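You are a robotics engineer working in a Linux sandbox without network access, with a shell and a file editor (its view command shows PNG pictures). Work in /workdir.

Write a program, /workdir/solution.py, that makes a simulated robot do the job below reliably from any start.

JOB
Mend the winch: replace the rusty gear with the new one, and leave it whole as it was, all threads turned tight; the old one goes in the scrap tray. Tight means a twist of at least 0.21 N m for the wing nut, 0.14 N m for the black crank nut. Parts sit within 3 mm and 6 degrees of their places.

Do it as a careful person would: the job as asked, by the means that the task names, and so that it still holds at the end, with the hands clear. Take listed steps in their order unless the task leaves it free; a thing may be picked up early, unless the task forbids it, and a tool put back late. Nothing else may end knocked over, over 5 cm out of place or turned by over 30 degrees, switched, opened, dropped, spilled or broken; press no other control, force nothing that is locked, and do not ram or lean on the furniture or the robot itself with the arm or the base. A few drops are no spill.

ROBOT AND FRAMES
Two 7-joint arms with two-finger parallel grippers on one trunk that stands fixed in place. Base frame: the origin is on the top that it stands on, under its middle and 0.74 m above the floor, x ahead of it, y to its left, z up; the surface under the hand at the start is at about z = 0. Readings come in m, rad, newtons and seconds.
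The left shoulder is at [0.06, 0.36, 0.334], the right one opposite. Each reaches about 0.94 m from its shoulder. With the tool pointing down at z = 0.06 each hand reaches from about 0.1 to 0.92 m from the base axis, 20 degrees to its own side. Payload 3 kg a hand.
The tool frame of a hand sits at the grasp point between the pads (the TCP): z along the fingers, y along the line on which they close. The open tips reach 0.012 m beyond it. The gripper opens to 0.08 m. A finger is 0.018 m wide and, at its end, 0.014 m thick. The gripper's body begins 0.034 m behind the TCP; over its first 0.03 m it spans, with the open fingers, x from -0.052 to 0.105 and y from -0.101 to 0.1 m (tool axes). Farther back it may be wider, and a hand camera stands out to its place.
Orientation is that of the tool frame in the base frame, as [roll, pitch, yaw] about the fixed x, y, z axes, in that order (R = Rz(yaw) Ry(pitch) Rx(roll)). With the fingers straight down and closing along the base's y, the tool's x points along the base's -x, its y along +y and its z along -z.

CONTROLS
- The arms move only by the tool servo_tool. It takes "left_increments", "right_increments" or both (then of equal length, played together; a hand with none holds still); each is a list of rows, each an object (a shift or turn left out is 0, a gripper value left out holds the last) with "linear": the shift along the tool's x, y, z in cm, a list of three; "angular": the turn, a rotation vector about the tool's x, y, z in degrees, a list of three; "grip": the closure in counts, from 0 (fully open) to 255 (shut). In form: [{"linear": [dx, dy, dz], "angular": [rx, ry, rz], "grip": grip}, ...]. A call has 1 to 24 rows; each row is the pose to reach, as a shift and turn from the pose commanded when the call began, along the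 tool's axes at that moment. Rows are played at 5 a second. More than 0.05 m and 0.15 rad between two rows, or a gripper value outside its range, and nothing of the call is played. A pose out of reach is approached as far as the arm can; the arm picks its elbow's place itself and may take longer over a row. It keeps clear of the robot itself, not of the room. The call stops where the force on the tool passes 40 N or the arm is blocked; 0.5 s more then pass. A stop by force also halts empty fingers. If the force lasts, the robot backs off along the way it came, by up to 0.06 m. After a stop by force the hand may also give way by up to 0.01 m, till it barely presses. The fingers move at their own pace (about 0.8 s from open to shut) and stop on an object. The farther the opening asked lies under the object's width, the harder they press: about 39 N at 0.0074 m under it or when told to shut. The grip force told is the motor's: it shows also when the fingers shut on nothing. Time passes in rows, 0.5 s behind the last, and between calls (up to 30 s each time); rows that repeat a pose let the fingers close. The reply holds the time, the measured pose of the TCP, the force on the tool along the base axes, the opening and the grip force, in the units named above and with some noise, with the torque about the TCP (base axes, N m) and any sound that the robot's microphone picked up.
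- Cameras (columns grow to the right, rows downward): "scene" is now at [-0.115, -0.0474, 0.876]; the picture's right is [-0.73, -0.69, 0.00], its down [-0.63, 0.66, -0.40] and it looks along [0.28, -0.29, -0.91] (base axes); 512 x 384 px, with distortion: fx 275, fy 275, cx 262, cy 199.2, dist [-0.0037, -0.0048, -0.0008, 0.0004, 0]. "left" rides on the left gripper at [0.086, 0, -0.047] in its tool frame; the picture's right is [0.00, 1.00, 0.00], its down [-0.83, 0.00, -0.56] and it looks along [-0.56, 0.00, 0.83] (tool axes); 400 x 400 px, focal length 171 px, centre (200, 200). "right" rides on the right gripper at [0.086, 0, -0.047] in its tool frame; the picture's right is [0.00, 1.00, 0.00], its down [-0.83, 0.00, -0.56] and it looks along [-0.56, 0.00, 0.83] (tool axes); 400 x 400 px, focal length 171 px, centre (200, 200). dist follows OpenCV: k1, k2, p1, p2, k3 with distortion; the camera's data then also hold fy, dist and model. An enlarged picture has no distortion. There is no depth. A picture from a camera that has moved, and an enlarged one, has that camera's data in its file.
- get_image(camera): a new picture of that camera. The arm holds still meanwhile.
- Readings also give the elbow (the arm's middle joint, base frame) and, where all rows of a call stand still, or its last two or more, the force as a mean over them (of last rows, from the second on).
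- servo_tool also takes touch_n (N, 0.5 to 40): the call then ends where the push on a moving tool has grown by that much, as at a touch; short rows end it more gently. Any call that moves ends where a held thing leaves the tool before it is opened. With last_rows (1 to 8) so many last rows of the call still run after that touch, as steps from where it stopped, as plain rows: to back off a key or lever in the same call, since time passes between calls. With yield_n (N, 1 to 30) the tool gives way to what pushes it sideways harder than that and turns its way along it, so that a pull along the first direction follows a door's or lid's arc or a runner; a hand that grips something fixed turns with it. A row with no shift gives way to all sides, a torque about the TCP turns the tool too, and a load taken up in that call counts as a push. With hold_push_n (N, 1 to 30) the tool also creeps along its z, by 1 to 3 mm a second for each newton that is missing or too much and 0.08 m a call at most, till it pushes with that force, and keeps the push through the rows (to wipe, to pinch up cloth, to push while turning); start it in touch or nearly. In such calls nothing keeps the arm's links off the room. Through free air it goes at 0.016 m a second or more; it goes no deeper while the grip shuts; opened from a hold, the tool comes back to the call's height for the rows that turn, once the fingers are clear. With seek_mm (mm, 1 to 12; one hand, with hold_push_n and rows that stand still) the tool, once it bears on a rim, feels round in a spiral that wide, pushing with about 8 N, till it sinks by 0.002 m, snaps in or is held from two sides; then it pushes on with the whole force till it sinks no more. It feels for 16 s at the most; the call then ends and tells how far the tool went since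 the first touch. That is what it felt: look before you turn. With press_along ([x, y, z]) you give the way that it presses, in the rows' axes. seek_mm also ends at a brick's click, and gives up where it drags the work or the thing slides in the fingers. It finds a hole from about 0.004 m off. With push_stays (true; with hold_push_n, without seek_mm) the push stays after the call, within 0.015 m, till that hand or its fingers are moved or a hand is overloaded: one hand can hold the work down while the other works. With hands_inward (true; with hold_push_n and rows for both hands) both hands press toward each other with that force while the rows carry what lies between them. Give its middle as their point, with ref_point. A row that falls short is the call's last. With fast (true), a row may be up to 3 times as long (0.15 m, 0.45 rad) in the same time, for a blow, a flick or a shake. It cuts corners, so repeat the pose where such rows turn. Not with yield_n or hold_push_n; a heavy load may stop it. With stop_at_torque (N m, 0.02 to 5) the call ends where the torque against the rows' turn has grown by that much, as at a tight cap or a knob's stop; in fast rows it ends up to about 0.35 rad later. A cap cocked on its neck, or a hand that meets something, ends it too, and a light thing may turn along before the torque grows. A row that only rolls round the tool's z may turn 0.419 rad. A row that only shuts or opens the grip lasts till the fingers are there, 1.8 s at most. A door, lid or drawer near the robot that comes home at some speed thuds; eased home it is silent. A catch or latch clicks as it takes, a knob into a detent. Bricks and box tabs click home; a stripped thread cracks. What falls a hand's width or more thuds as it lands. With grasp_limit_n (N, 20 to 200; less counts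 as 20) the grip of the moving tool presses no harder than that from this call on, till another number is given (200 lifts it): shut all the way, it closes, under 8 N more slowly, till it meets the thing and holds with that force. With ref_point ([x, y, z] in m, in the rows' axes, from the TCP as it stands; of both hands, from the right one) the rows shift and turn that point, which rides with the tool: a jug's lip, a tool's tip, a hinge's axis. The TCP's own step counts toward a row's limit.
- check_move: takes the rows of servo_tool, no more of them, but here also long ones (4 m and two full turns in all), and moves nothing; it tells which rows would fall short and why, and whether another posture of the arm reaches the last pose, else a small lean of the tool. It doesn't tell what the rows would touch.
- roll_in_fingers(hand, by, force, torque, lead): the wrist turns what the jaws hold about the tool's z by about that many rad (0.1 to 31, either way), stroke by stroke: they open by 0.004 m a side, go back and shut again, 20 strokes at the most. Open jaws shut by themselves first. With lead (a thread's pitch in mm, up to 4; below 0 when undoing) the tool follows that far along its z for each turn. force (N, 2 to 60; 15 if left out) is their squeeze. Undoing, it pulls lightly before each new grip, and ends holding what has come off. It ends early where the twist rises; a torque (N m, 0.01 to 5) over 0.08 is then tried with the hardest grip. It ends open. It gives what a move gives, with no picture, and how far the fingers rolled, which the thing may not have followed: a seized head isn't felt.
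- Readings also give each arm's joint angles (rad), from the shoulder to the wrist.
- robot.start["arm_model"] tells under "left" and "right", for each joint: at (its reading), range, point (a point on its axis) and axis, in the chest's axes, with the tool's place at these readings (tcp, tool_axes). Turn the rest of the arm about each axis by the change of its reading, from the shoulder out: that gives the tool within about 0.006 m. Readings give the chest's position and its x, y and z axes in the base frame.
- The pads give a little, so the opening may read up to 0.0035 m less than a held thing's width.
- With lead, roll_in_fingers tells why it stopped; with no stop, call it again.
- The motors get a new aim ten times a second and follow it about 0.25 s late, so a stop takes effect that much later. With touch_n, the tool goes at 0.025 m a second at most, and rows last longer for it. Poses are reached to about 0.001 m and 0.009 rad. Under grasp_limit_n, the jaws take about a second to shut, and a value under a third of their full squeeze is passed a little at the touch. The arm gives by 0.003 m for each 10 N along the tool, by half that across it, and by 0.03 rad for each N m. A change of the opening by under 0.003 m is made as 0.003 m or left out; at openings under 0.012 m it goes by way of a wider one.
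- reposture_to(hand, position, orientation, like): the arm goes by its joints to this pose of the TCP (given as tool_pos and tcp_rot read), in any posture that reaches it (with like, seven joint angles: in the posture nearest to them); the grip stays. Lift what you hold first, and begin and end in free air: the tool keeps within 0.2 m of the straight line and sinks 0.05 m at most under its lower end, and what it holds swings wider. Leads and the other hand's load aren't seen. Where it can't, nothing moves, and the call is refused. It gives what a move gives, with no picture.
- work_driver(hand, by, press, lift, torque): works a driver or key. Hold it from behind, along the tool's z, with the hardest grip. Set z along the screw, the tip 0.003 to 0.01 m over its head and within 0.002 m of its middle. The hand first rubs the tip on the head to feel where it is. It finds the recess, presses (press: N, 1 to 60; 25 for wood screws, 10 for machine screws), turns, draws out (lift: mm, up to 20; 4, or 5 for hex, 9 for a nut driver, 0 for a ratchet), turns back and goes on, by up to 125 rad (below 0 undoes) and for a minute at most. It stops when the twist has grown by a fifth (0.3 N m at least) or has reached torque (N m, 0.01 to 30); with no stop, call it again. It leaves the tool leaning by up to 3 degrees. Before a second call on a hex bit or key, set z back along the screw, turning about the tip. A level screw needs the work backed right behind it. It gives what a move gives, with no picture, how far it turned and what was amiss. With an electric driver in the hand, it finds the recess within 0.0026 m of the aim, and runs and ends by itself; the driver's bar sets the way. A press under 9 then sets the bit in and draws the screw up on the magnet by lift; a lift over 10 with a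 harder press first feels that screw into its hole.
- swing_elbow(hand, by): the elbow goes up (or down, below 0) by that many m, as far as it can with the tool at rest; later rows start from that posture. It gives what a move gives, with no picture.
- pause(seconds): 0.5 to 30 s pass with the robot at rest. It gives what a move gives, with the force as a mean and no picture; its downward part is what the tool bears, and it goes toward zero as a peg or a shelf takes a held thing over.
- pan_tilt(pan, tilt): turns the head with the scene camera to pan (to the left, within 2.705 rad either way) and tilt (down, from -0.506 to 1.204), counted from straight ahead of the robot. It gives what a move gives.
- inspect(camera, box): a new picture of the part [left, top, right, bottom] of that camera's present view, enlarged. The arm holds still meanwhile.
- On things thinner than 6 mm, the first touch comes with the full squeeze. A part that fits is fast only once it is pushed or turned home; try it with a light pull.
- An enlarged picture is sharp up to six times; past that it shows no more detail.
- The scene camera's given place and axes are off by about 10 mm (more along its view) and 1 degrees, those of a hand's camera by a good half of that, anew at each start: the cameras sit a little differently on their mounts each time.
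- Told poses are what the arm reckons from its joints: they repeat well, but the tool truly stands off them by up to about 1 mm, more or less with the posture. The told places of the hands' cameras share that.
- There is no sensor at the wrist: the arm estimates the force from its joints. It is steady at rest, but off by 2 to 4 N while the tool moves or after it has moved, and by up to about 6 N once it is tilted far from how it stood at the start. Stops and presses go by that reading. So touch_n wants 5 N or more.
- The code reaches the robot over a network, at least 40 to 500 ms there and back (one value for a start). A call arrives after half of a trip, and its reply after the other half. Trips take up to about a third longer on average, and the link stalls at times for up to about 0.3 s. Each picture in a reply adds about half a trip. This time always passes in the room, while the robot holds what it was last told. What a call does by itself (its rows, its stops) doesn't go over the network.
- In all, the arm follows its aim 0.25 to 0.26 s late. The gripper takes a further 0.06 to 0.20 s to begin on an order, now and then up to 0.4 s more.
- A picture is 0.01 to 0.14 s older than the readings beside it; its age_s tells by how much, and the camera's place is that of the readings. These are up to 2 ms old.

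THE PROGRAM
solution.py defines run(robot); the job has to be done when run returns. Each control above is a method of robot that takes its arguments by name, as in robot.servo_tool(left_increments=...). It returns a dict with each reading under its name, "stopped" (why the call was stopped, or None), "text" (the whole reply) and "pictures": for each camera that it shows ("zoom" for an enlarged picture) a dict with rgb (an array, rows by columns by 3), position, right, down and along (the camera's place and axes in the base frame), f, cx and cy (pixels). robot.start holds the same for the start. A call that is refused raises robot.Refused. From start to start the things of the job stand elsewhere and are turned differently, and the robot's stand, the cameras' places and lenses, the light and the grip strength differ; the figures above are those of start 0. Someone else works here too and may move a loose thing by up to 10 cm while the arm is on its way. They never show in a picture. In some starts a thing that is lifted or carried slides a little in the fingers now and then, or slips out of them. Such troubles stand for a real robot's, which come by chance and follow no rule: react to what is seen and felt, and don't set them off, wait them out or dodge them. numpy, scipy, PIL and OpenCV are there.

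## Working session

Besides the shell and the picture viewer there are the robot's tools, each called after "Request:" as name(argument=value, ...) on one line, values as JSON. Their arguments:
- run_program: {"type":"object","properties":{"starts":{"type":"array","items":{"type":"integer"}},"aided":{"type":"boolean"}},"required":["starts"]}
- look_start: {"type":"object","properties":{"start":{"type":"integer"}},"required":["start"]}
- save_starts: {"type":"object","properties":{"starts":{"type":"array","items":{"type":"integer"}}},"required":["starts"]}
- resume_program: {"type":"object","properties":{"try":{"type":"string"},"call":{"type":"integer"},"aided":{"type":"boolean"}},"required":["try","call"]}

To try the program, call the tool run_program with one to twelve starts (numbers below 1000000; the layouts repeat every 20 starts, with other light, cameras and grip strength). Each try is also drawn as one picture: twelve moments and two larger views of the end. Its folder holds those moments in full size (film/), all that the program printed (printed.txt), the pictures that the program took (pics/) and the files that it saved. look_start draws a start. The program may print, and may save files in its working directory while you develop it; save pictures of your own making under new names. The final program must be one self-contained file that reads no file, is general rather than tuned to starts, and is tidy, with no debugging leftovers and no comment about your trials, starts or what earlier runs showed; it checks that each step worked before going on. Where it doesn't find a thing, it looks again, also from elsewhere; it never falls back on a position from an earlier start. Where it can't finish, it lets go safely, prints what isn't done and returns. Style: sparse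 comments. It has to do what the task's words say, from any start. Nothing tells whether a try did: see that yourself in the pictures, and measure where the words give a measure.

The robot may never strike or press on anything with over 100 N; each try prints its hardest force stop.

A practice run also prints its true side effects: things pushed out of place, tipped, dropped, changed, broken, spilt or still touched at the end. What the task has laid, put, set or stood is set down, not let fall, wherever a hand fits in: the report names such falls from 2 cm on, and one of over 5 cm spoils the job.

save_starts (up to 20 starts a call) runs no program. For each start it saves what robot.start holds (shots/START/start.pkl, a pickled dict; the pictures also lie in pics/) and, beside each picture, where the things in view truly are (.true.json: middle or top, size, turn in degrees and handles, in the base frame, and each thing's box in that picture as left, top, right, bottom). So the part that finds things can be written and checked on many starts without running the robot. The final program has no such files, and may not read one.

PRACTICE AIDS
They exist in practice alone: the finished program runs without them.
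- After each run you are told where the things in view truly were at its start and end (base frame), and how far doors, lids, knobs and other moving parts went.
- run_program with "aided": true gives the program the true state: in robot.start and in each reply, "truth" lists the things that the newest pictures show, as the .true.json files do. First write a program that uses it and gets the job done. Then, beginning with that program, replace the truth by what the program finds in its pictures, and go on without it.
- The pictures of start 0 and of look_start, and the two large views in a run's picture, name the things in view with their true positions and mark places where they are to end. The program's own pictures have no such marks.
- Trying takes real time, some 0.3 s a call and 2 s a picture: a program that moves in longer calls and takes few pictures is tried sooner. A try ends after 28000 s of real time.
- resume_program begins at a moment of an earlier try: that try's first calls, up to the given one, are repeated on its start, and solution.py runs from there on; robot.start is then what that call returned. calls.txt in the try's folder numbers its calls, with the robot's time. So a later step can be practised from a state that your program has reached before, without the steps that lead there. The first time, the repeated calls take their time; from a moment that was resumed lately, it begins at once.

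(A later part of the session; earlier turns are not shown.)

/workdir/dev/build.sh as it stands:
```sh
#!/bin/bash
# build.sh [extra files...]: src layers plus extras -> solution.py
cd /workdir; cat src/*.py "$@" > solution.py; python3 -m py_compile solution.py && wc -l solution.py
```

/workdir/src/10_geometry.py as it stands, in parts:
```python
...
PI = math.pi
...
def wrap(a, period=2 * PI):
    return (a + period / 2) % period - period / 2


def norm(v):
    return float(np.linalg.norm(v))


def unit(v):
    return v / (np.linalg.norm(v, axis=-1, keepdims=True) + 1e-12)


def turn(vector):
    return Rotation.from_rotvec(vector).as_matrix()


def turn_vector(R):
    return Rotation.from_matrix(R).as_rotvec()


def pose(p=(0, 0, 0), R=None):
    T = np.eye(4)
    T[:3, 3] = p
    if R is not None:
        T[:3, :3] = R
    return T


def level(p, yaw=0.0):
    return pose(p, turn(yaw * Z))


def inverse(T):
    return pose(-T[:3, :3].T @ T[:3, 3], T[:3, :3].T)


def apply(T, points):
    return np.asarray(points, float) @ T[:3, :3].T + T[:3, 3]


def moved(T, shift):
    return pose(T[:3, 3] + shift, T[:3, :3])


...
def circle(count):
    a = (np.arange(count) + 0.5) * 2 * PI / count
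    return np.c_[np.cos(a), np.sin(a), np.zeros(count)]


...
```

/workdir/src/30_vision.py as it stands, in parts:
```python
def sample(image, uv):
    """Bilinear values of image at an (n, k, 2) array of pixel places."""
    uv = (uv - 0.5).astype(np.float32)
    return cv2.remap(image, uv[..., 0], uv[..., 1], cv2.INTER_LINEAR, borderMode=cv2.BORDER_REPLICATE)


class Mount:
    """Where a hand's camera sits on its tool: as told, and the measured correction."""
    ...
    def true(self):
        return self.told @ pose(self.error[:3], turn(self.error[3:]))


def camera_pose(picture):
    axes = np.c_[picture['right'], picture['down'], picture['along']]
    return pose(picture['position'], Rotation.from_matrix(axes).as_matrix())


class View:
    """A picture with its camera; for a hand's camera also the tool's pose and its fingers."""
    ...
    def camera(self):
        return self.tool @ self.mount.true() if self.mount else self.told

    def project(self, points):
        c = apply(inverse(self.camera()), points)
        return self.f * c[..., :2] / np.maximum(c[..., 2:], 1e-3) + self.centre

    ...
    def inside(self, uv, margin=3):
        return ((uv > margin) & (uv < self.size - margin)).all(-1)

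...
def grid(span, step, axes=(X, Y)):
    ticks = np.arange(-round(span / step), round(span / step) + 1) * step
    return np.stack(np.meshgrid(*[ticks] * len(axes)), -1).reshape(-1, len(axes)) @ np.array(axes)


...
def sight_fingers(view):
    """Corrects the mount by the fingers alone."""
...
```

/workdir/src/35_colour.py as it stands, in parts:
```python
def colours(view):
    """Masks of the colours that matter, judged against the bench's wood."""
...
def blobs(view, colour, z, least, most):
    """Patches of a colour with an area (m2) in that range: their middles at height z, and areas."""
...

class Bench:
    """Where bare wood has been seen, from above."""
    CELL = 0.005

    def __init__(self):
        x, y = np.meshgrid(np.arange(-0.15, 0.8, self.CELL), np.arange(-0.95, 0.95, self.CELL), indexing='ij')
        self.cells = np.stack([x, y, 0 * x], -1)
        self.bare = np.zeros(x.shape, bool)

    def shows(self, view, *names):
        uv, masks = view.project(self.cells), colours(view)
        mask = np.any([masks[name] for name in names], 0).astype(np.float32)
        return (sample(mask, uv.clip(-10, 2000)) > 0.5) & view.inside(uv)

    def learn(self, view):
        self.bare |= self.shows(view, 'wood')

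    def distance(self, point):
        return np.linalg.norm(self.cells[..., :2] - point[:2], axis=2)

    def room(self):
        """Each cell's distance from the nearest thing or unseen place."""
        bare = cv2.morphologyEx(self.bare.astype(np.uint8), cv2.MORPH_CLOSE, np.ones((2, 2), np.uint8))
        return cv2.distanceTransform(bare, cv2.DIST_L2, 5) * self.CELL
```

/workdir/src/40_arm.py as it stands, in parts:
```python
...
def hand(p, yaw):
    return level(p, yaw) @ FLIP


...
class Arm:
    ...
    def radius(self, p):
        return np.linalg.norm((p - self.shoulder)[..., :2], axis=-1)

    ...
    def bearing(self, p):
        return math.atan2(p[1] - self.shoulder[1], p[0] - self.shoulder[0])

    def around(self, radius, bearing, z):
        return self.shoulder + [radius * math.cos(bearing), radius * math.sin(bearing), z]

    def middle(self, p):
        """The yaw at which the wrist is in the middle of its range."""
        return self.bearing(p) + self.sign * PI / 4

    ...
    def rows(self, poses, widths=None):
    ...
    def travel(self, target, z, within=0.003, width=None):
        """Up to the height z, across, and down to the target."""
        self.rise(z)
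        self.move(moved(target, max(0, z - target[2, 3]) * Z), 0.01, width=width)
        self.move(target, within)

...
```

Request:
run_program(starts=[0,6,18,2,14,1], aided=true)

```text
start 0: the program ran to its end; ended at 9 s after 9 calls; force stops 0; side effects: none; picture: runs/015_start0/film.png
truly, at the start (base frame, m): winch frame middle [0.201, -0.168, 0.055], turned -136.0 degrees; new gear middle [0.354, -0.372, 0.044], turned -142.0 degrees; winch cover plate middle [0.201, -0.168, 0.06], turned -136.0 degrees; winch crank middle [0.204, -0.214, 0.106], turned -136.0 degrees; wing nut middle [0.255, -0.115, 0.067], turned -136.0 degrees; wing nut middle [0.146, -0.221, 0.067], turned -136.0 degrees; black crank nut middle [0.18, -0.188, 0.108], turned -136.0 degrees; winch scrap top [0.384, -0.506, 0.004], turned -118.0 degrees; leaflet middle [0.597, -0.23, 0.133], turned -87.0 degrees; scrap tray middle [0.384, -0.506, 0.018], turned -118.0 degrees; oil can middle [0.63, 0.18, 0.093], turned -75.0 degrees
truly, at the end (base frame, m): winch frame middle [0.201, -0.168, 0.055], turned -136.0 degrees; new gear middle [0.354, -0.372, 0.044], turned -142.0 degrees; winch cover plate middle [0.201, -0.168, 0.06], turned -136.0 degrees; winch crank middle [0.204, -0.214, 0.106], turned -136.0 degrees; wing nut middle [0.255, -0.115, 0.067], turned -136.0 degrees; wing nut middle [0.146, -0.221, 0.067], turned -136.0 degrees; black crank nut middle [0.18, -0.188, 0.108], turned -136.0 degrees; winch scrap top [0.384, -0.506, 0.004], turned -118.0 degrees; scrap tray middle [0.384, -0.506, 0.018], turned -118.0 degrees
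winch [ 0.201 -0.168  0.   ] -136.0
right [ 0.311 -0.618  0.35 ] [-0.639 -0.613 -0.145  2.602 -0.093  1.148  0.082]
left [0.413 0.431 0.349] [ 0.195 -0.648 -0.354  2.601 -0.229  1.164  0.201]
right -0.076 r 0.31 every row is in reach
right 0.029 r 0.21 right hand would fall short: row 1, 2, 3, 4, 5, 6, 7, 8, 9, 10, 11, 12, 13, 14, 15, 16, 17 (row 1: the arm would meet the robot's body; short by 0.169 m and 0.942 rad; another posture of the arm reaches the last pose)
left -0.076 r 0.51 every row is in reach
left 0.076 r 0.59 left hand would fall short: row 1, 2, 3, 4, 5, 6, 7, 8, 9, 10, 11, 12, 13, 14, 15, 16, 17 (row 1: the arm would meet the other arm; short by 0.044 m and 0.157 rad; no clear posture reaches the last pose from here; it does with the tool turned by [-0.524, 0.052, 0.0] rad about the base axes)
left 0.029 r 0.56 every row is in reach

start 6: the program ran to its end; ended at 10 s after 10 calls; force stops 0; side effects: none; picture: runs/015_start6/film.png
truly, at the start (base frame, m): winch frame middle [0.212, -0.198, 0.055], turned -115.0 degrees; new gear middle [0.437, -0.259, 0.044], turned -150.0 degrees; winch cover plate middle [0.212, -0.198, 0.06], turned -115.0 degrees; winch crank middle [0.232, -0.239, 0.106], turned -115.0 degrees; black crank nut middle [0.2, -0.224, 0.108], turned -115.0 degrees; winch scrap top [0.329, -0.464, 0.004], turned -132.0 degrees; scrap tray middle [0.329, -0.464, 0.018], turned -132.0 degrees; leaflet middle [0.617, -0.241, 0.133], turned -89.0 degrees; oil can middle [0.63, 0.18, 0.093], turned -75.0 degrees; wire brush middle [0.62, -0.72, 0.02], turned -98.0 degrees
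truly, at the end (base frame, m): winch frame middle [0.212, -0.198, 0.055], turned -115.0 degrees; new gear middle [0.437, -0.259, 0.044], turned -150.0 degrees; winch cover plate middle [0.212, -0.198, 0.06], turned -115.0 degrees; winch crank middle [0.232, -0.239, 0.106], turned -115.0 degrees; black crank nut middle [0.2, -0.224, 0.108], turned -115.0 degrees; winch scrap top [0.329, -0.464, 0.004], turned -132.0 degrees; scrap tray middle [0.329, -0.464, 0.018], turned -132.0 degrees
winch [ 0.212 -0.198  0.   ] -115.0
right [ 0.31  -0.618  0.35 ] [-0.716 -0.607 -0.077  2.604 -0.047  1.145  0.044]
left [0.413 0.431 0.35 ] [ 0.202 -0.644 -0.36   2.595 -0.229  1.171  0.199]
right -0.076 r 0.30 every row is in reach
left -0.076 r 0.52 every row is in reach
left 0.076 r 0.64 left hand would fall short: row 1, 2, 3, 4, 5, 6, 7, 8, 9, 10, 11, 12, 13, 14, 15, 16, 17 (row 1: the arm would meet the other arm; short by 0.064 m and 0.192 rad; no clear posture reaches the last pose from here; it does with the tool turned by [-0.524, 0.035, 0.0] rad about the base axes)
left 0.029 r 0.60 left hand would fall short: row 1, 2, 3, 4, 5, 6, 7, 8, 9, 10, 11, 12, 13, 14, 15, 16, 17 (row 1: the arm would meet the other arm; short by 0.014 m and 0.052 rad; another posture of the arm reaches the last pose)

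start 18: the program ran to its end; ended at 8 s after 11 calls; force stops 0; side effects: none; picture: runs/015_start18/film.png
truly, at the start (base frame, m): winch frame middle [0.121, -0.142, 0.055], turned -10.0 degrees; winch cover plate middle [0.121, -0.142, 0.06], turned -10.0 degrees; winch crank middle [0.156, -0.113, 0.106], turned -10.0 degrees; wing nut middle [0.047, -0.128, 0.067], turned -10.0 degrees; wing nut middle [0.196, -0.156, 0.067], turned -10.0 degrees; black crank nut middle [0.15, -0.147, 0.108], turned -10.0 degrees; leaflet middle [0.413, -0.246, 0.133], turned -95.0 degrees; oil can middle [0.48, 0.13, 0.093], turned -75.0 degrees; wire brush middle [0.47, -0.77, 0.02], turned -98.0 degrees
truly, at the end (base frame, m): winch frame middle [0.121, -0.142, 0.055], turned -10.0 degrees; new gear middle [0.236, -0.359, 0.044], turned 143.0 degrees; winch cover plate middle [0.121, -0.142, 0.06], turned -10.0 degrees; winch crank middle [0.156, -0.113, 0.106], turned -10.0 degrees; wing nut middle [0.047, -0.128, 0.067], turned -10.0 degrees; wing nut middle [0.196, -0.156, 0.067], turned -10.0 degrees; black crank nut middle [0.15, -0.147, 0.108], turned -10.0 degrees; winch scrap top [0.181, -0.545, 0.004], turned -83.0 degrees; scrap tray middle [0.181, -0.545, 0.018], turned -83.0 degrees; wire brush middle [0.47, -0.77, 0.02], turned -98.0 degrees
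winch [ 0.121 -0.142  0.   ] -10.0
right [ 0.311 -0.618  0.35 ] [-0.658 -0.611 -0.126  2.601 -0.082  1.148  0.072]
left [0.412 0.431 0.349] [ 0.201 -0.646 -0.358  2.597 -0.229  1.171  0.204]
right -0.076 r 0.23 right hand would fall short: row 1, 2, 3, 4, 5, 6, 7, 8, 9, 10, 11, 12, 13, 14, 15, 16, 17 (row 1: the arm would meet the robot's body; short by 0.345 m and 1.885 rad; another posture of the arm reaches the last pose)
right 0.076 r 0.25 right hand would fall short: row 2, 3, 4, 5, 6, 7, 8, 9, 10, 11, 12, 13, 14, 15, 16, 17 (row 2: joint 2, 4 at its end (1 is at the shoulder); short by 0.11 m and 0.0 rad; another posture of the arm reaches the last pose)
right 0.029 r 0.23 right hand would fall short: row 1, 2, 3, 4, 5, 6, 7, 8, 9, 10, 11, 12, 13, 14, 15, 16, 17 (row 1: the arm would meet the robot's body; short by 0.227 m and 1.257 rad; another posture of the arm reaches the last pose)
left -0.076 r 0.49 left hand would fall short: row 2, 3, 4, 5, 6, 7, 8, 9, 10, 11, 12, 13, 14, 15, 16, 17 (row 2: the arm would meet the robot's body; short by 0.165 m and 0.0 rad; no clear posture reaches the last pose from here; it does with the tool turned by [-0.244, 0.07, 0.0] rad about the base axes)
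left 0.076 r 0.53 every row is in reach
left 0.029 r 0.51 every row is in reach

start 2: the program ran to its end; ended at 11 s after 12 calls; force stops 0; side effects: none; picture: runs/015_start2/film.png
truly, at the start (base frame, m): winch frame middle [0.313, -0.315, 0.055], turned -79.0 degrees; new gear middle [0.402, -0.164, 0.044], turned 114.0 degrees; winch cover plate middle [0.313, -0.315, 0.06], turned -79.0 degrees; winch crank middle [0.353, -0.337, 0.106], turned -79.0 degrees; wing nut middle [0.298, -0.24, 0.067], turned -79.0 degrees; wing nut middle [0.327, -0.39, 0.067], turned -79.0 degrees; black crank nut middle [0.318, -0.343, 0.108], turned -79.0 degrees; rusty gear middle [0.318, -0.343, 0.056], turned -79.0 degrees; winch scrap top [0.232, -0.55, 0.004], turned -71.0 degrees; leaflet middle [0.594, -0.271, 0.133], turned -92.0 degrees; scrap tray middle [0.232, -0.55, 0.018], turned -71.0 degrees; oil can middle [0.63, 0.18, 0.093], turned -75.0 degrees; wire brush middle [0.62, -0.72, 0.02], turned -98.0 degrees
truly, at the end (base frame, m): winch frame middle [0.313, -0.315, 0.055], turned -79.0 degrees; new gear middle [0.402, -0.164, 0.044], turned 114.0 degrees; winch cover plate middle [0.313, -0.315, 0.06], turned -79.0 degrees; winch crank middle [0.353, -0.337, 0.106], turned -79.0 degrees; wing nut middle [0.298, -0.24, 0.067], turned -79.0 degrees; wing nut middle [0.327, -0.39, 0.067], turned -79.0 degrees; black crank nut middle [0.318, -0.343, 0.108], turned -79.0 degrees; rusty gear middle [0.318, -0.343, 0.056], turned -79.0 degrees; winch scrap top [0.232, -0.55, 0.004], turned -71.0 degrees; scrap tray middle [0.232, -0.55, 0.018], turned -71.0 degrees
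winch [ 0.313 -0.315  0.   ] -79.0
right [ 0.31  -0.618  0.35 ] [-0.778 -0.606 -0.021  2.602 -0.009  1.145  0.007]
left [0.412 0.431 0.35 ] [ 0.148 -0.642 -0.311  2.601 -0.204  1.164  0.178]
right -0.076 r 0.27 every row is in reach
right 0.076 r 0.27 every row is in reach
right 0.029 r 0.26 right hand would fall short: row 2, 3, 4, 5, 6, 7, 8, 9, 10, 11, 12, 13, 14, 15, 16, 17 (row 2: the arm would meet the robot's body; short by 0.099 m and 0.0 rad; another posture of the arm reaches the last pose)
left -0.076 r 0.65 every row is in reach
left 0.076 r 0.80 left hand would fall short: row 1 (row 1: the arm is stretched; short by 0.006 m and 0.017 rad; another posture of the arm reaches the last pose)
left 0.029 r 0.75 every row is in reach

start 14: the program ran to its end; ended at 8 s after 10 calls; force stops 0; side effects: none; picture: runs/015_start14/film.png
truly, at the start (base frame, m): winch frame middle [0.28, 0.259, 0.055], turned -96.0 degrees; new gear middle [0.279, 0.032, 0.044], turned -66.0 degrees; winch cover plate middle [0.28, 0.259, 0.06], turned -96.0 degrees; winch crank middle [0.312, 0.226, 0.106], turned -96.0 degrees; wing nut middle [0.289, 0.335, 0.067], turned -96.0 degrees; wing nut middle [0.272, 0.184, 0.067], turned -96.0 degrees; black crank nut middle [0.277, 0.23, 0.108], turned -96.0 degrees; rusty gear middle [0.277, 0.23, 0.056], turned -96.0 degrees; winch scrap top [0.246, -0.18, 0.004], turned -118.0 degrees; leaflet middle [0.545, 0.156, 0.133], turned -99.0 degrees; oil can middle [0.63, 0.58, 0.093], turned -75.0 degrees
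truly, at the end (base frame, m): winch frame middle [0.28, 0.259, 0.055], turned -96.0 degrees; new gear middle [0.279, 0.032, 0.044], turned -66.0 degrees; winch cover plate middle [0.28, 0.259, 0.06], turned -96.0 degrees; winch crank middle [0.312, 0.226, 0.106], turned -96.0 degrees; wing nut middle [0.289, 0.335, 0.067], turned -96.0 degrees; wing nut middle [0.272, 0.184, 0.067], turned -96.0 degrees; black crank nut middle [0.277, 0.23, 0.108], turned -96.0 degrees; rusty gear middle [0.277, 0.23, 0.056], turned -96.0 degrees; winch scrap top [0.246, -0.18, 0.004], turned -118.0 degrees; wire brush middle [0.62, -0.32, 0.02], turned -98.0 degrees; oil can middle [0.63, 0.58, 0.093], turned -75.0 degrees
winch [0.28  0.259 0.   ] -96.0
right [ 0.412 -0.431  0.35 ] [ 0.155 -0.641 -0.318  2.599 -0.202  1.166  0.182]
left [0.311 0.618 0.35 ] [-0.66  -0.613 -0.124  2.604 -0.079  1.145  0.068]
right -0.076 r 0.73 right hand would fall short: row 2 (row 2: the arm would meet the other arm; short by 0.11 m and 0.0 rad; another posture of the arm reaches the last pose)
right 0.076 r 0.58 every row is in reach
right 0.029 r 0.63 every row is in reach
left -0.076 r 0.23 left hand would fall short: row 2, 3, 4, 5, 6, 7, 8, 9, 10, 11, 12, 13, 14, 15, 16, 17 (row 2: joint 2, 4 at its end (1 is at the shoulder); short by 0.15 m and 0.0 rad; another posture of the arm reaches the last pose)
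left 0.076 r 0.28 every row is in reach
left 0.029 r 0.25 left hand would fall short: row 2, 3, 4, 5, 6, 7, 8, 9, 10, 11, 12, 13, 14, 15, 16, 17 (row 2: joint 2, 4 at its end (1 is at the shoulder); short by 0.07 m and 0.0 rad; another posture of the arm reaches the last pose)

start 1: the program ran to its end; ended at 7 s after 10 calls; force stops 0; side effects: none; picture: runs/015_start1/film.png
truly, at the start (base frame, m): winch frame middle [0.261, -0.226, 0.055], turned -57.0 degrees; new gear middle [0.308, -0.413, 0.044], turned 23.0 degrees; winch cover plate middle [0.261, -0.226, 0.06], turned -57.0 degrees; winch crank middle [0.307, -0.23, 0.106], turned -57.0 degrees; wing nut middle [0.22, -0.162, 0.067], turned -57.0 degrees; wing nut middle [0.303, -0.289, 0.067], turned -57.0 degrees; black crank nut middle [0.277, -0.25, 0.108], turned -57.0 degrees; rusty gear middle [0.277, -0.25, 0.056], turned -57.0 degrees; winch scrap top [0.237, -0.622, 0.004], turned -93.0 degrees; leaflet middle [0.491, -0.352, 0.133], turned -85.0 degrees; oil can middle [0.58, 0.13, 0.093], turned -75.0 degrees; scrap tray middle [0.237, -0.622, 0.018], turned -93.0 degrees
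truly, at the end (base frame, m): winch frame middle [0.261, -0.226, 0.055], turned -57.0 degrees; new gear middle [0.308, -0.413, 0.044], turned 23.0 degrees; winch cover plate middle [0.261, -0.226, 0.06], turned -57.0 degrees; winch crank middle [0.307, -0.23, 0.106], turned -57.0 degrees; wing nut middle [0.22, -0.162, 0.067], turned -57.0 degrees; wing nut middle [0.303, -0.289, 0.067], turned -57.0 degrees; black crank nut middle [0.277, -0.25, 0.108], turned -57.0 degrees; winch scrap top [0.237, -0.622, 0.004], turned -93.0 degrees; scrap tray middle [0.237, -0.622, 0.018], turned -93.0 degrees; leaflet middle [0.491, -0.352, 0.133], turned -85.0 degrees
winch [ 0.261 -0.226  0.   ] -57.0
right [ 0.311 -0.619  0.35 ] [-0.546 -0.62  -0.227  2.597 -0.145  1.155  0.127]
left [0.413 0.432 0.35 ] [ 0.276 -0.663 -0.421  2.594 -0.279  1.182  0.243]
right -0.076 r 0.25 right hand would fall short: row 2, 17 (row 2: joint 2, 4 at its end (1 is at the shoulder); short by 0.07 m and 0.0 rad; another posture of the arm reaches the last pose)
right 0.076 r 0.25 right hand would fall short: row 2, 3, 4, 5, 6, 7, 8, 9, 10, 11, 12, 13, 14, 15, 16, 17 (row 2: the arm would meet the robot's body; short by 0.109 m and 0.0 rad; another posture of the arm reaches the last pose)
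right 0.029 r 0.24 right hand would fall short: row 2, 3, 4, 5, 6, 7, 8, 9, 10, 11, 12, 13, 14, 15, 16, 17 (row 2: joint 2, 4 at its end (1 is at the shoulder); short by 0.101 m and 0.0 rad; another posture of the arm reaches the last pose)
left -0.076 r 0.55 every row is in reach
left 0.076 r 0.69 every row is in reach
left 0.029 r 0.65 every row is in reach
```

```bash
cd /workdir; cat > dev/x_reach.py <<'E'


def run(robot):
    np.set_printoptions(precision=3, suppress=True, linewidth=200)
    R, L = [Arm(robot, s) for s in ('right', 'left')]
    for a, b in ((R, -0.8), (L, 0.2)):
        p = a.around(0.36, b, 0.32)
        a.travel(hand(p, a.bearing(p)), 0.33)
        print(a.side, a.at[:3, 3], a.joints)
    a = L
    p = np.array([0.33, 0.05, 0.32])
    a.travel(hand(p, a.middle(p)), 0.32)
    print(a.joints)
    xs = np.arange(0.06, 0.43, 0.04)
    def code(poses):
        r = robot.check_move(**a.rows(poses))
        t = r['text']
        if 'every row' in t: return '.'
        return 'B' if "robot's body" in t else 'O' if 'other arm' in t else 'S' if 'stretched' in t else 'J'
    print(list(robot.check_move(**a.rows([a.goal])).items()))
    print('     ', '   '.join('%.2f' % x for x in xs))
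    for y in np.arange(0.2, -0.41, -0.05):
        out = []
        for x in xs:
            p = np.array([x, y, 0])
            if a.radius(p) < 0.22 or R.radius(p) < 0.14 or a.radius(p) > 0.82:
                out.append('    ')
                continue
            via = np.array([max(x, 0.28), min(y, 0.05), 0.2])
            first = [hand(via, a.middle(via)), hand(p + 0.2 * Z, a.middle(p))]
            s = code(first + [hand(p + 0.08 * Z, a.middle(p) + w) for w in np.r_[0, -0.7, -1.4, np.linspace(-2.0, 2.0, 11)]])
            s += code(first + [hand(p + 0.015 * Z, a.middle(p) + w) for w in (0, -0.6, -1.2, 0, 0.6, 1.2)])
            out.append(s + '  ')
        print('%5.2f' % y, '   '.join(out))
E
dev/build.sh dev/x_reach.py
```

```text
716 solution.py
```

Request:
run_program(starts=[0])

```text
start 0: the program ran to its end; ended at 45 s after 221 calls; force stops 0; side effects: none; picture: runs/016_start0/film.png
truly, at the start (base frame, m): winch frame middle [0.201, -0.168, 0.055], turned -136.0 degrees; new gear middle [0.354, -0.372, 0.044], turned -142.0 degrees; winch cover plate middle [0.201, -0.168, 0.06], turned -136.0 degrees; winch crank middle [0.204, -0.214, 0.106], turned -136.0 degrees; wing nut middle [0.255, -0.115, 0.067], turned -136.0 degrees; wing nut middle [0.146, -0.221, 0.067], turned -136.0 degrees; black crank nut middle [0.18, -0.188, 0.108], turned -136.0 degrees; winch scrap top [0.384, -0.506, 0.004], turned -118.0 degrees; leaflet middle [0.597, -0.23, 0.133], turned -87.0 degrees; scrap tray middle [0.384, -0.506, 0.018], turned -118.0 degrees; oil can middle [0.63, 0.18, 0.093], turned -75.0 degrees
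truly, at the end (base frame, m): winch frame middle [0.201, -0.168, 0.055], turned -136.0 degrees; new gear middle [0.354, -0.372, 0.044], turned -142.0 degrees; winch cover plate middle [0.201, -0.168, 0.06], turned -136.0 degrees; winch crank middle [0.204, -0.214, 0.106], turned -136.0 degrees; wing nut middle [0.255, -0.115, 0.067], turned -136.0 degrees; wing nut middle [0.146, -0.221, 0.067], turned -136.0 degrees; black crank nut middle [0.18, -0.188, 0.108], turned -136.0 degrees; winch scrap top [0.384, -0.506, 0.004], turned -118.0 degrees; scrap tray middle [0.384, -0.506, 0.018], turned -118.0 degrees; oil can middle [0.63, 0.18, 0.093], turned -75.0 degrees; wire brush middle [0.62, -0.72, 0.02], turned -98.0 degrees; leaflet middle [0.597, -0.23, 0.133], turned -87.0 degrees
right [ 0.311 -0.617  0.321] [-0.639 -0.583 -0.15   2.658 -0.093  1.066  0.079]
left [0.412 0.431 0.32 ] [ 0.188 -0.616 -0.367  2.656 -0.234  1.082  0.195]
[ 1.009 -0.407 -0.148  2.524 -0.065  1.021 -0.733]
[('stopped', None), ('text', 'every row is in reach'), ('every row is in reach', ''), ('pictures', {})]
      0.06   0.10   0.14   0.18   0.22   0.26   0.30   0.34   0.38   0.42
 0.20                             JJ     JJ     ..     ..     ..     ..  
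 0.15               JJ     JJ     ..     ..     ..     ..     ..     ..  
 0.10 BB     .B     ..     ..     ..     ..     ..     ..     ..     ..  
 0.05 BB     BB     ..     ..     ..     ..     ..     ..     ..     ..  
 0.00 BB     BB     .B     ..     ..     ..     ..     ..     ..     ..  
-0.05 BB     BB     ..     ..     ..     ..     ..     ..     ..     ..  
-0.10 BB     .B     ..     ..     ..     ..     ..     ..     ..     ..  
-0.15 OO     ..     ..     ..     ..     ..     ..     ..     ..     ..  
-0.20 OO     OO     OO     BB     ..     ..     ..     ..     ..     ..  
-0.25                      OO     BB     ..     ..     ..     ..     ..  
-0.30                             OO     .O     ..     ..     ..     ..  
-0.35                             OO     OO     ..     ..     ..     ..  
-0.40                             OO     OO     OO     SS
```

```bash
cd /workdir; python3 - <<'E'
s=open('src/35_colour.py').read()
s=s[:s.index('class Bench:')]
s+='''class Bench:
    """A map of the bench from above. What isn't seen as bare wood is taken to rise steeply."""
    CELL, ORIGIN = 0.005, np.array([-0.15, -1.0])

    def __init__(self):
        x, y = np.meshgrid(np.arange(-0.15, 0.8, self.CELL), np.arange(-1.0, 1.0, self.CELL), indexing='ij')
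        self.cells = np.stack([x, y, 0 * x], -1)
        self.bare = np.zeros(x.shape, bool)

    def learn(self, view):
        uv = view.project(self.cells)
        wood = sample(colours(view)['wood'].astype(np.float32), uv.clip(-10, 2000)) > 0.5
        near = self.distance(view.camera()[:3, 3]) < 0.55
        self.bare |= cv2.morphologyEx((wood & near & view.inside(uv)).astype(np.uint8), cv2.MORPH_OPEN, np.ones((3, 3), np.uint8)) > 0

    def distance(self, point):
        return np.linalg.norm(self.cells[..., :2] - point[:2], axis=2)

    def index(self, points):
        cells = np.round((points[..., :2] - self.ORIGIN) / self.CELL).astype(np.int32)
        return cells.clip(0, np.array(self.bare.shape, np.int32) - 1)

    def footprint(self, points, margin=0.0):
        mask = cv2.fillConvexPoly(np.zeros(self.bare.shape, np.uint8), cv2.convexHull(self.index(points)[:, ::-1].copy()), 1)
        return self.widened(mask, margin) > 0

    def widened(self, field, margin):
        return cv2.dilate(field, cv2.getStructuringElement(cv2.MORPH_ELLIPSE, (2 * round(margin / self.CELL) + 1,) * 2))

    def heights(self, things, margin=0.01):
        strange = cv2.morphologyEx((~self.bare).astype(np.uint8), cv2.MORPH_OPEN, np.ones((4, 4), np.uint8))
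        depth = cv2.distanceTransform(strange, cv2.DIST_L2, 5) * self.CELL
        field = np.where(strange, np.minimum(2 * depth, 0.27), -0.005).astype(np.float32)
        for thing in things:
            for _, hull in thing.shape.solids:
                points = apply(thing.pose, hull)
                field[self.footprint(points) & (field < points[:, 2].max())] = points[:, 2].max()
        return self.widened(field, margin)

    def overlap(self, field, poses, points):
        """How deep the points reach into the field at each of the poses."""
        world = points @ poses[:, :3, :3].transpose(0, 2, 1) + poses[:, None, :3, 3]
        cells = self.index(world)
        return (field[cells[..., 0], cells[..., 1]] - world[..., 2]).max(1)
'''
open('src/35_colour.py','w').write(s)
E
cat > src/40_arm.py <<'E'


FLIP = pose(R=np.diag([-1.0, 1.0, -1.0]))
HIGH = 0.33  # the fingers pass over everything on the bench
WRIST = 2.0  # how far the wrist is turned from its middle, rad
BODY = np.concatenate([grid(0.05, 0.0125) * [1, 2, 1] - 0.034 * Z, grid(0.03, 0.015) * [1, 1.5, 1] + [0.08, 0, -0.034],
                       0.06 * circle(12) - 0.14 * Z, 0.06 * circle(12) - 0.24 * Z])


class Setback(Exception):
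    """A step went wrong in a way that a new look and try may mend."""


class Stuck(Exception):
    """The job can't go on."""


def hand(p, yaw):
    return level(p, yaw) @ FLIP


def hand_yaw(T):
    return np.arctan2(-T[..., 1, 0] - T[..., 0, 1], T[..., 1, 1] - T[..., 0, 0])


def fingertips(width):
    return np.array([[x, side * (width / 2 + y), z] for x in (-0.009, 0.009) for side in (-1, 1)
                     for y, z in ((0, 0.011), (0.014, 0.011), (0.025, -0.018))])


class Arm:
    def __init__(self, robot, side):
        self.robot, self.side = robot, side
        self.sign = 1 if side == 'right' else -1
        self.shoulder = np.array(robot.start['arm_model'][side]['point'][0]) * [1, 1, 0]
        self.read(robot.start)
        self.goal = self.at
        picture = robot.start['pictures'][side]
        self.mount = Mount(inverse(self.at) @ camera_pose(picture))
        self.lens = picture['f'], picture['cx']
        self.home = self.station(0.34, -0.15)
        self.held = None  # the part in the fingers

    def read(self, reply):
        def get(name):
            return np.array(reply['%s_%s' % (self.side, name)], float)

        self.at = pose(get('tool_pos'), Rotation.from_euler('xyz', get('tcp_rot')).as_matrix())
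        self.force, self.twist = get('ft_force'), get('wrist_torque')[2]
        self.width, self.joints = float(get('width')), get('joint angles')
        return reply

    def radius(self, p):
        return np.linalg.norm((p - self.shoulder)[..., :2], axis=-1)

    def bearing(self, p):
        return np.arctan2(p[..., 1] - self.shoulder[1], p[..., 0] - self.shoulder[0])

    def around(self, radius, bearing, z):
        return self.shoulder + [radius * math.cos(bearing), radius * math.sin(bearing), z]

    def middle(self, p):
        """The yaw at which the wrist is in the middle of its range."""
        return self.bearing(p) + self.sign * PI / 4

    def wrist(self, T):
        return wrap(hand_yaw(T) - self.middle(T[..., :3, 3]))

    def over(self, p, wrist=0.0):
        return hand(p, self.middle(p) + wrist)

    def station(self, radius, inward):
        return self.over(self.around(radius, self.sign * inward, HIGH))

    def crowding(self, p):
        """How far (m) places lie outside the zone in which this hand works with ease."""
        other = np.linalg.norm((p - self.shoulder * [1, -1, 0])[..., :2], axis=-1)
        gaps = 0.31 - self.radius(p), self.radius(p) - 0.74, 0.265 - other, 0.2 - np.linalg.norm(p[..., :2], axis=-1)
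        return np.maximum(gaps, 0).sum(0)

    def strain(self, T):
        return self.crowding(T[..., :3, 3] - 0.2 * T[..., :3, 2]) + 0.2 * np.maximum(abs(self.wrist(T)) - WRIST, 0)

    def rows(self, poses, widths=None):
        rows, last = [], np.zeros(3)
        for k, T in enumerate(poses):
            step = inverse(self.goal) @ T
            vector = turn_vector(step[:3, :3])
            if norm(last) > 2 and vector @ last < 0:
                vector = vector - 2 * PI * unit(vector)
            last = vector
            rows.append({'linear': (step[:3, 3] * 100).tolist(), 'angular': np.degrees(vector).tolist()})
            if widths and widths.get(k) is not None:
                rows[-1]['grip'] = int(round(np.clip(255 * (1 - widths[k] / 0.08), 0, 255)))
        return {self.side + '_increments': rows}

    def reaches(self, poses):
        return 'fall short' not in self.robot.check_move(**self.rows(poses))['text']

    def play(self, poses, widths=None, **options):
        """One call of up to 24 poses; widths maps a row to the opening asked there. Tells why it stopped."""
        start = self.goal
        stopped = self.read(self.robot.servo_tool(**self.rows(poses, widths), **options))['stopped']
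        self.goal = self.at if stopped else poses[-1]
        if stopped and "row's line" in stopped:
            way = unit(poses[-1][:3, 3] - start[:3, 3])
            self.goal = moved(poses[-1], way * (way @ (self.at[:3, 3] - poses[-1][:3, 3])))
        if self.held and self.width < self.held.least_width:
            part, self.held = self.held, None
            part.pose, part.lost = self.at @ part.in_hand, True
            raise Setback('the %s slipped out of the fingers' % part.name)
        return stopped

    def line(self, start, end, count=40):
        """Poses on a straight way that keeps off the shoulder and never winds the wrist past its stops."""
        a, b = start[:3, 3], end[:3, 3]
        wrists = [self.wrist(T) for T in (start, end)]
        leans = [turn_vector(hand(0 * Z, hand_yaw(T))[:3, :3].T @ T[:3, :3]) for T in (start, end)]
        nearest = min(self.radius(a), self.radius(b), 0.32)
        poses = []
        for t in np.linspace(0, 1, count + 1):
            p = a + t * (b - a)
            p = self.around(max(self.radius(p), nearest), self.bearing(p), p[2])
            poses.append(self.over(p, wrists[0] + t * (wrists[1] - wrists[0])) @ pose(R=turn(leans[0] + t * (leans[1] - leans[0]))))
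        return np.array(poses)

    def follow(self, poses, step=0.03, swing=0.13, width=None, **options):
        """Plays a way, cut into rows of that length; tells why it stopped."""
        poses = [self.goal] + list(poses)
        moves = [(b[:3, 3] - a[:3, 3], turn_vector(b[:3, :3] @ a[:3, :3].T)) for a, b in zip(poses, poses[1:])]
        cost = np.cumsum([0] + [max(norm(shift) / step, norm(vector) / swing, 1e-6) for shift, vector in moves])
        count, rows = math.ceil(cost[-1]), []
        for place in np.interp(np.arange(1, count + 1) / count * cost[-1], cost, range(len(cost))):
            k = min(int(place), len(moves) - 1)
            shift, vector = ((place - k) * part for part in moves[k])
            rows.append(pose(poses[k][:3, 3] + shift, turn(vector) @ poses[k][:3, :3]))
        for k in range(0, count, 24):
            stopped = self.play(rows[k:k + 24], {0: width}, **options)
            if stopped:
                return stopped
        return None

    def miss(self, target):
        off = inverse(target) @ self.at
        return max(norm(off[:3, 3]), 0.08 * norm(turn_vector(off[:3, :3])))

    def run_through(self, poses, within=0.003, **options):
        """A way through free air that has to arrive."""
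        if self.follow(poses, **options):
            raise Setback('the %s arm met something on its way' % self.side)
        for _ in range(2):
            if within < self.miss(poses[-1]) < 0.03:
                self.goal = self.at
                self.follow(poses[-1:])
        if self.miss(poses[-1]) > max(within, 0.003):
            self.goal = self.at
            raise Setback('the %s arm fell short' % self.side)

    def move(self, target, within=0.003, **options):
        self.run_through(self.line(self.goal, target), within, **options)

    def rise(self, z, **options):
        if self.goal[2, 3] < z - 0.001:
            self.run_through([moved(self.goal, (z - self.goal[2, 3]) * Z)], 0.01, **options)

    def feel(self, target, force=6):
        """Goes slowly until the push grows by force; tells how far from the target it ended."""
        way = unit(target[:3, 3] - self.goal[:3, 3])
        self.follow([target], 0.005, touch_n=force)
        return way @ (target[:3, 3] - self.at[:3, 3])

    def jaws(self, width):
        self.play([self.goal], {0: width})

    def let_go(self, width):
        part, self.held = self.held, None
        if part:
            part.pose = self.at @ part.in_hand
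        self.jaws(width)

    def rest(self):
        self.read(self.robot.pause(seconds=0.5))

    def straighten(self):
        """Brings an elbow that has drifted sideways back up."""
        if abs(self.joints[2]) > 0.45:
            self.read(self.robot.swing_elbow(hand=self.side, by=0.2))
            self.goal = self.at

    def look(self, points=None, margin=0.01):
        """A picture from the hand, enlarged round the points."""
        if points is None:
            return View(self.robot.get_image(camera=self.side)['pictures'][self.side], self.mount, self.width)
        f, half = self.lens
        c = apply(inverse(self.at @ self.mount.true()), points)
        depth = np.maximum(c[:, 2:], 0.03)
        uv, pad = f * c[:, :2] / depth + half, f * margin / depth
        low, high = (uv - pad).min(0).clip(0, 2 * half), (uv + pad).max(0).clip(0, 2 * half)
        size = int(np.clip((high - low).max(), half / 3, 2 * half))
        corner = ((low + high - size) / 2).clip(0, 2 * half - size).astype(int)
        reply = self.robot.inspect(camera=self.side, box=corner.tolist() + (corner + size).tolist())
        return View(reply['pictures']['zoom'], self.mount, self.width)
E
cat > dev/x_survey.py <<'E'


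def run(robot):
    np.set_printoptions(precision=3, suppress=True, linewidth=200)
    arms = [Arm(robot, s) for s in ('right', 'left')]
    bench = Bench()
    for a in arms:
        print('fingers', sight_fingers(View(robot.start['pictures'][a.side], a.mount, a.width)), a.mount.error * 1000)
        a.rise(HIGH)
        a.move(a.home, 0.01)
    def shot(a):
        v = a.look()
        bench.learn(v)
        print(a.side, a.at[:3, 3], a.joints)
        for c, z, lo, hi in (('blue', .04, .006, .04), ('gold', .04, .0004, .004), ('red', .02, .006, .04)):
            bl = blobs(v, c, z, lo, hi)
            print('  ', c, [(p[:2], round(float(ar), 4)) for p, ar in bl])
    for a in arms:
        a.move(hand(a.home[:3, 3], -a.sign * 1.0), 0.01)
        shot(a)
        a.move(hand(a.station(0.36, 0.8)[:3, 3], a.sign * PI / 2), 0.01)
        shot(a)
        for out in (0.8, 0.5):
            S = a.station(0.35, -out)
            ok = bench.bare[bench.distance(S[:3, 3] - a.sign * 0.13 * Y) < 0.05].mean()
            print('   out', out, ok)
            if ok > 0.3:
                a.home = S
                break
        a.move(hand(a.home[:3, 3], a.sign * PI / 2), 0.01)
        shot(a)
        a.move(a.home, 0.01)
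        print(a.joints)
        r = robot.swing_elbow(hand=a.side, by=0.2)
        a.read(r)
        print(a.joints, a.miss(a.home), r['clock'], r['stopped'])
E
dev/build.sh dev/x_survey.py
```

```text
762 solution.py
```

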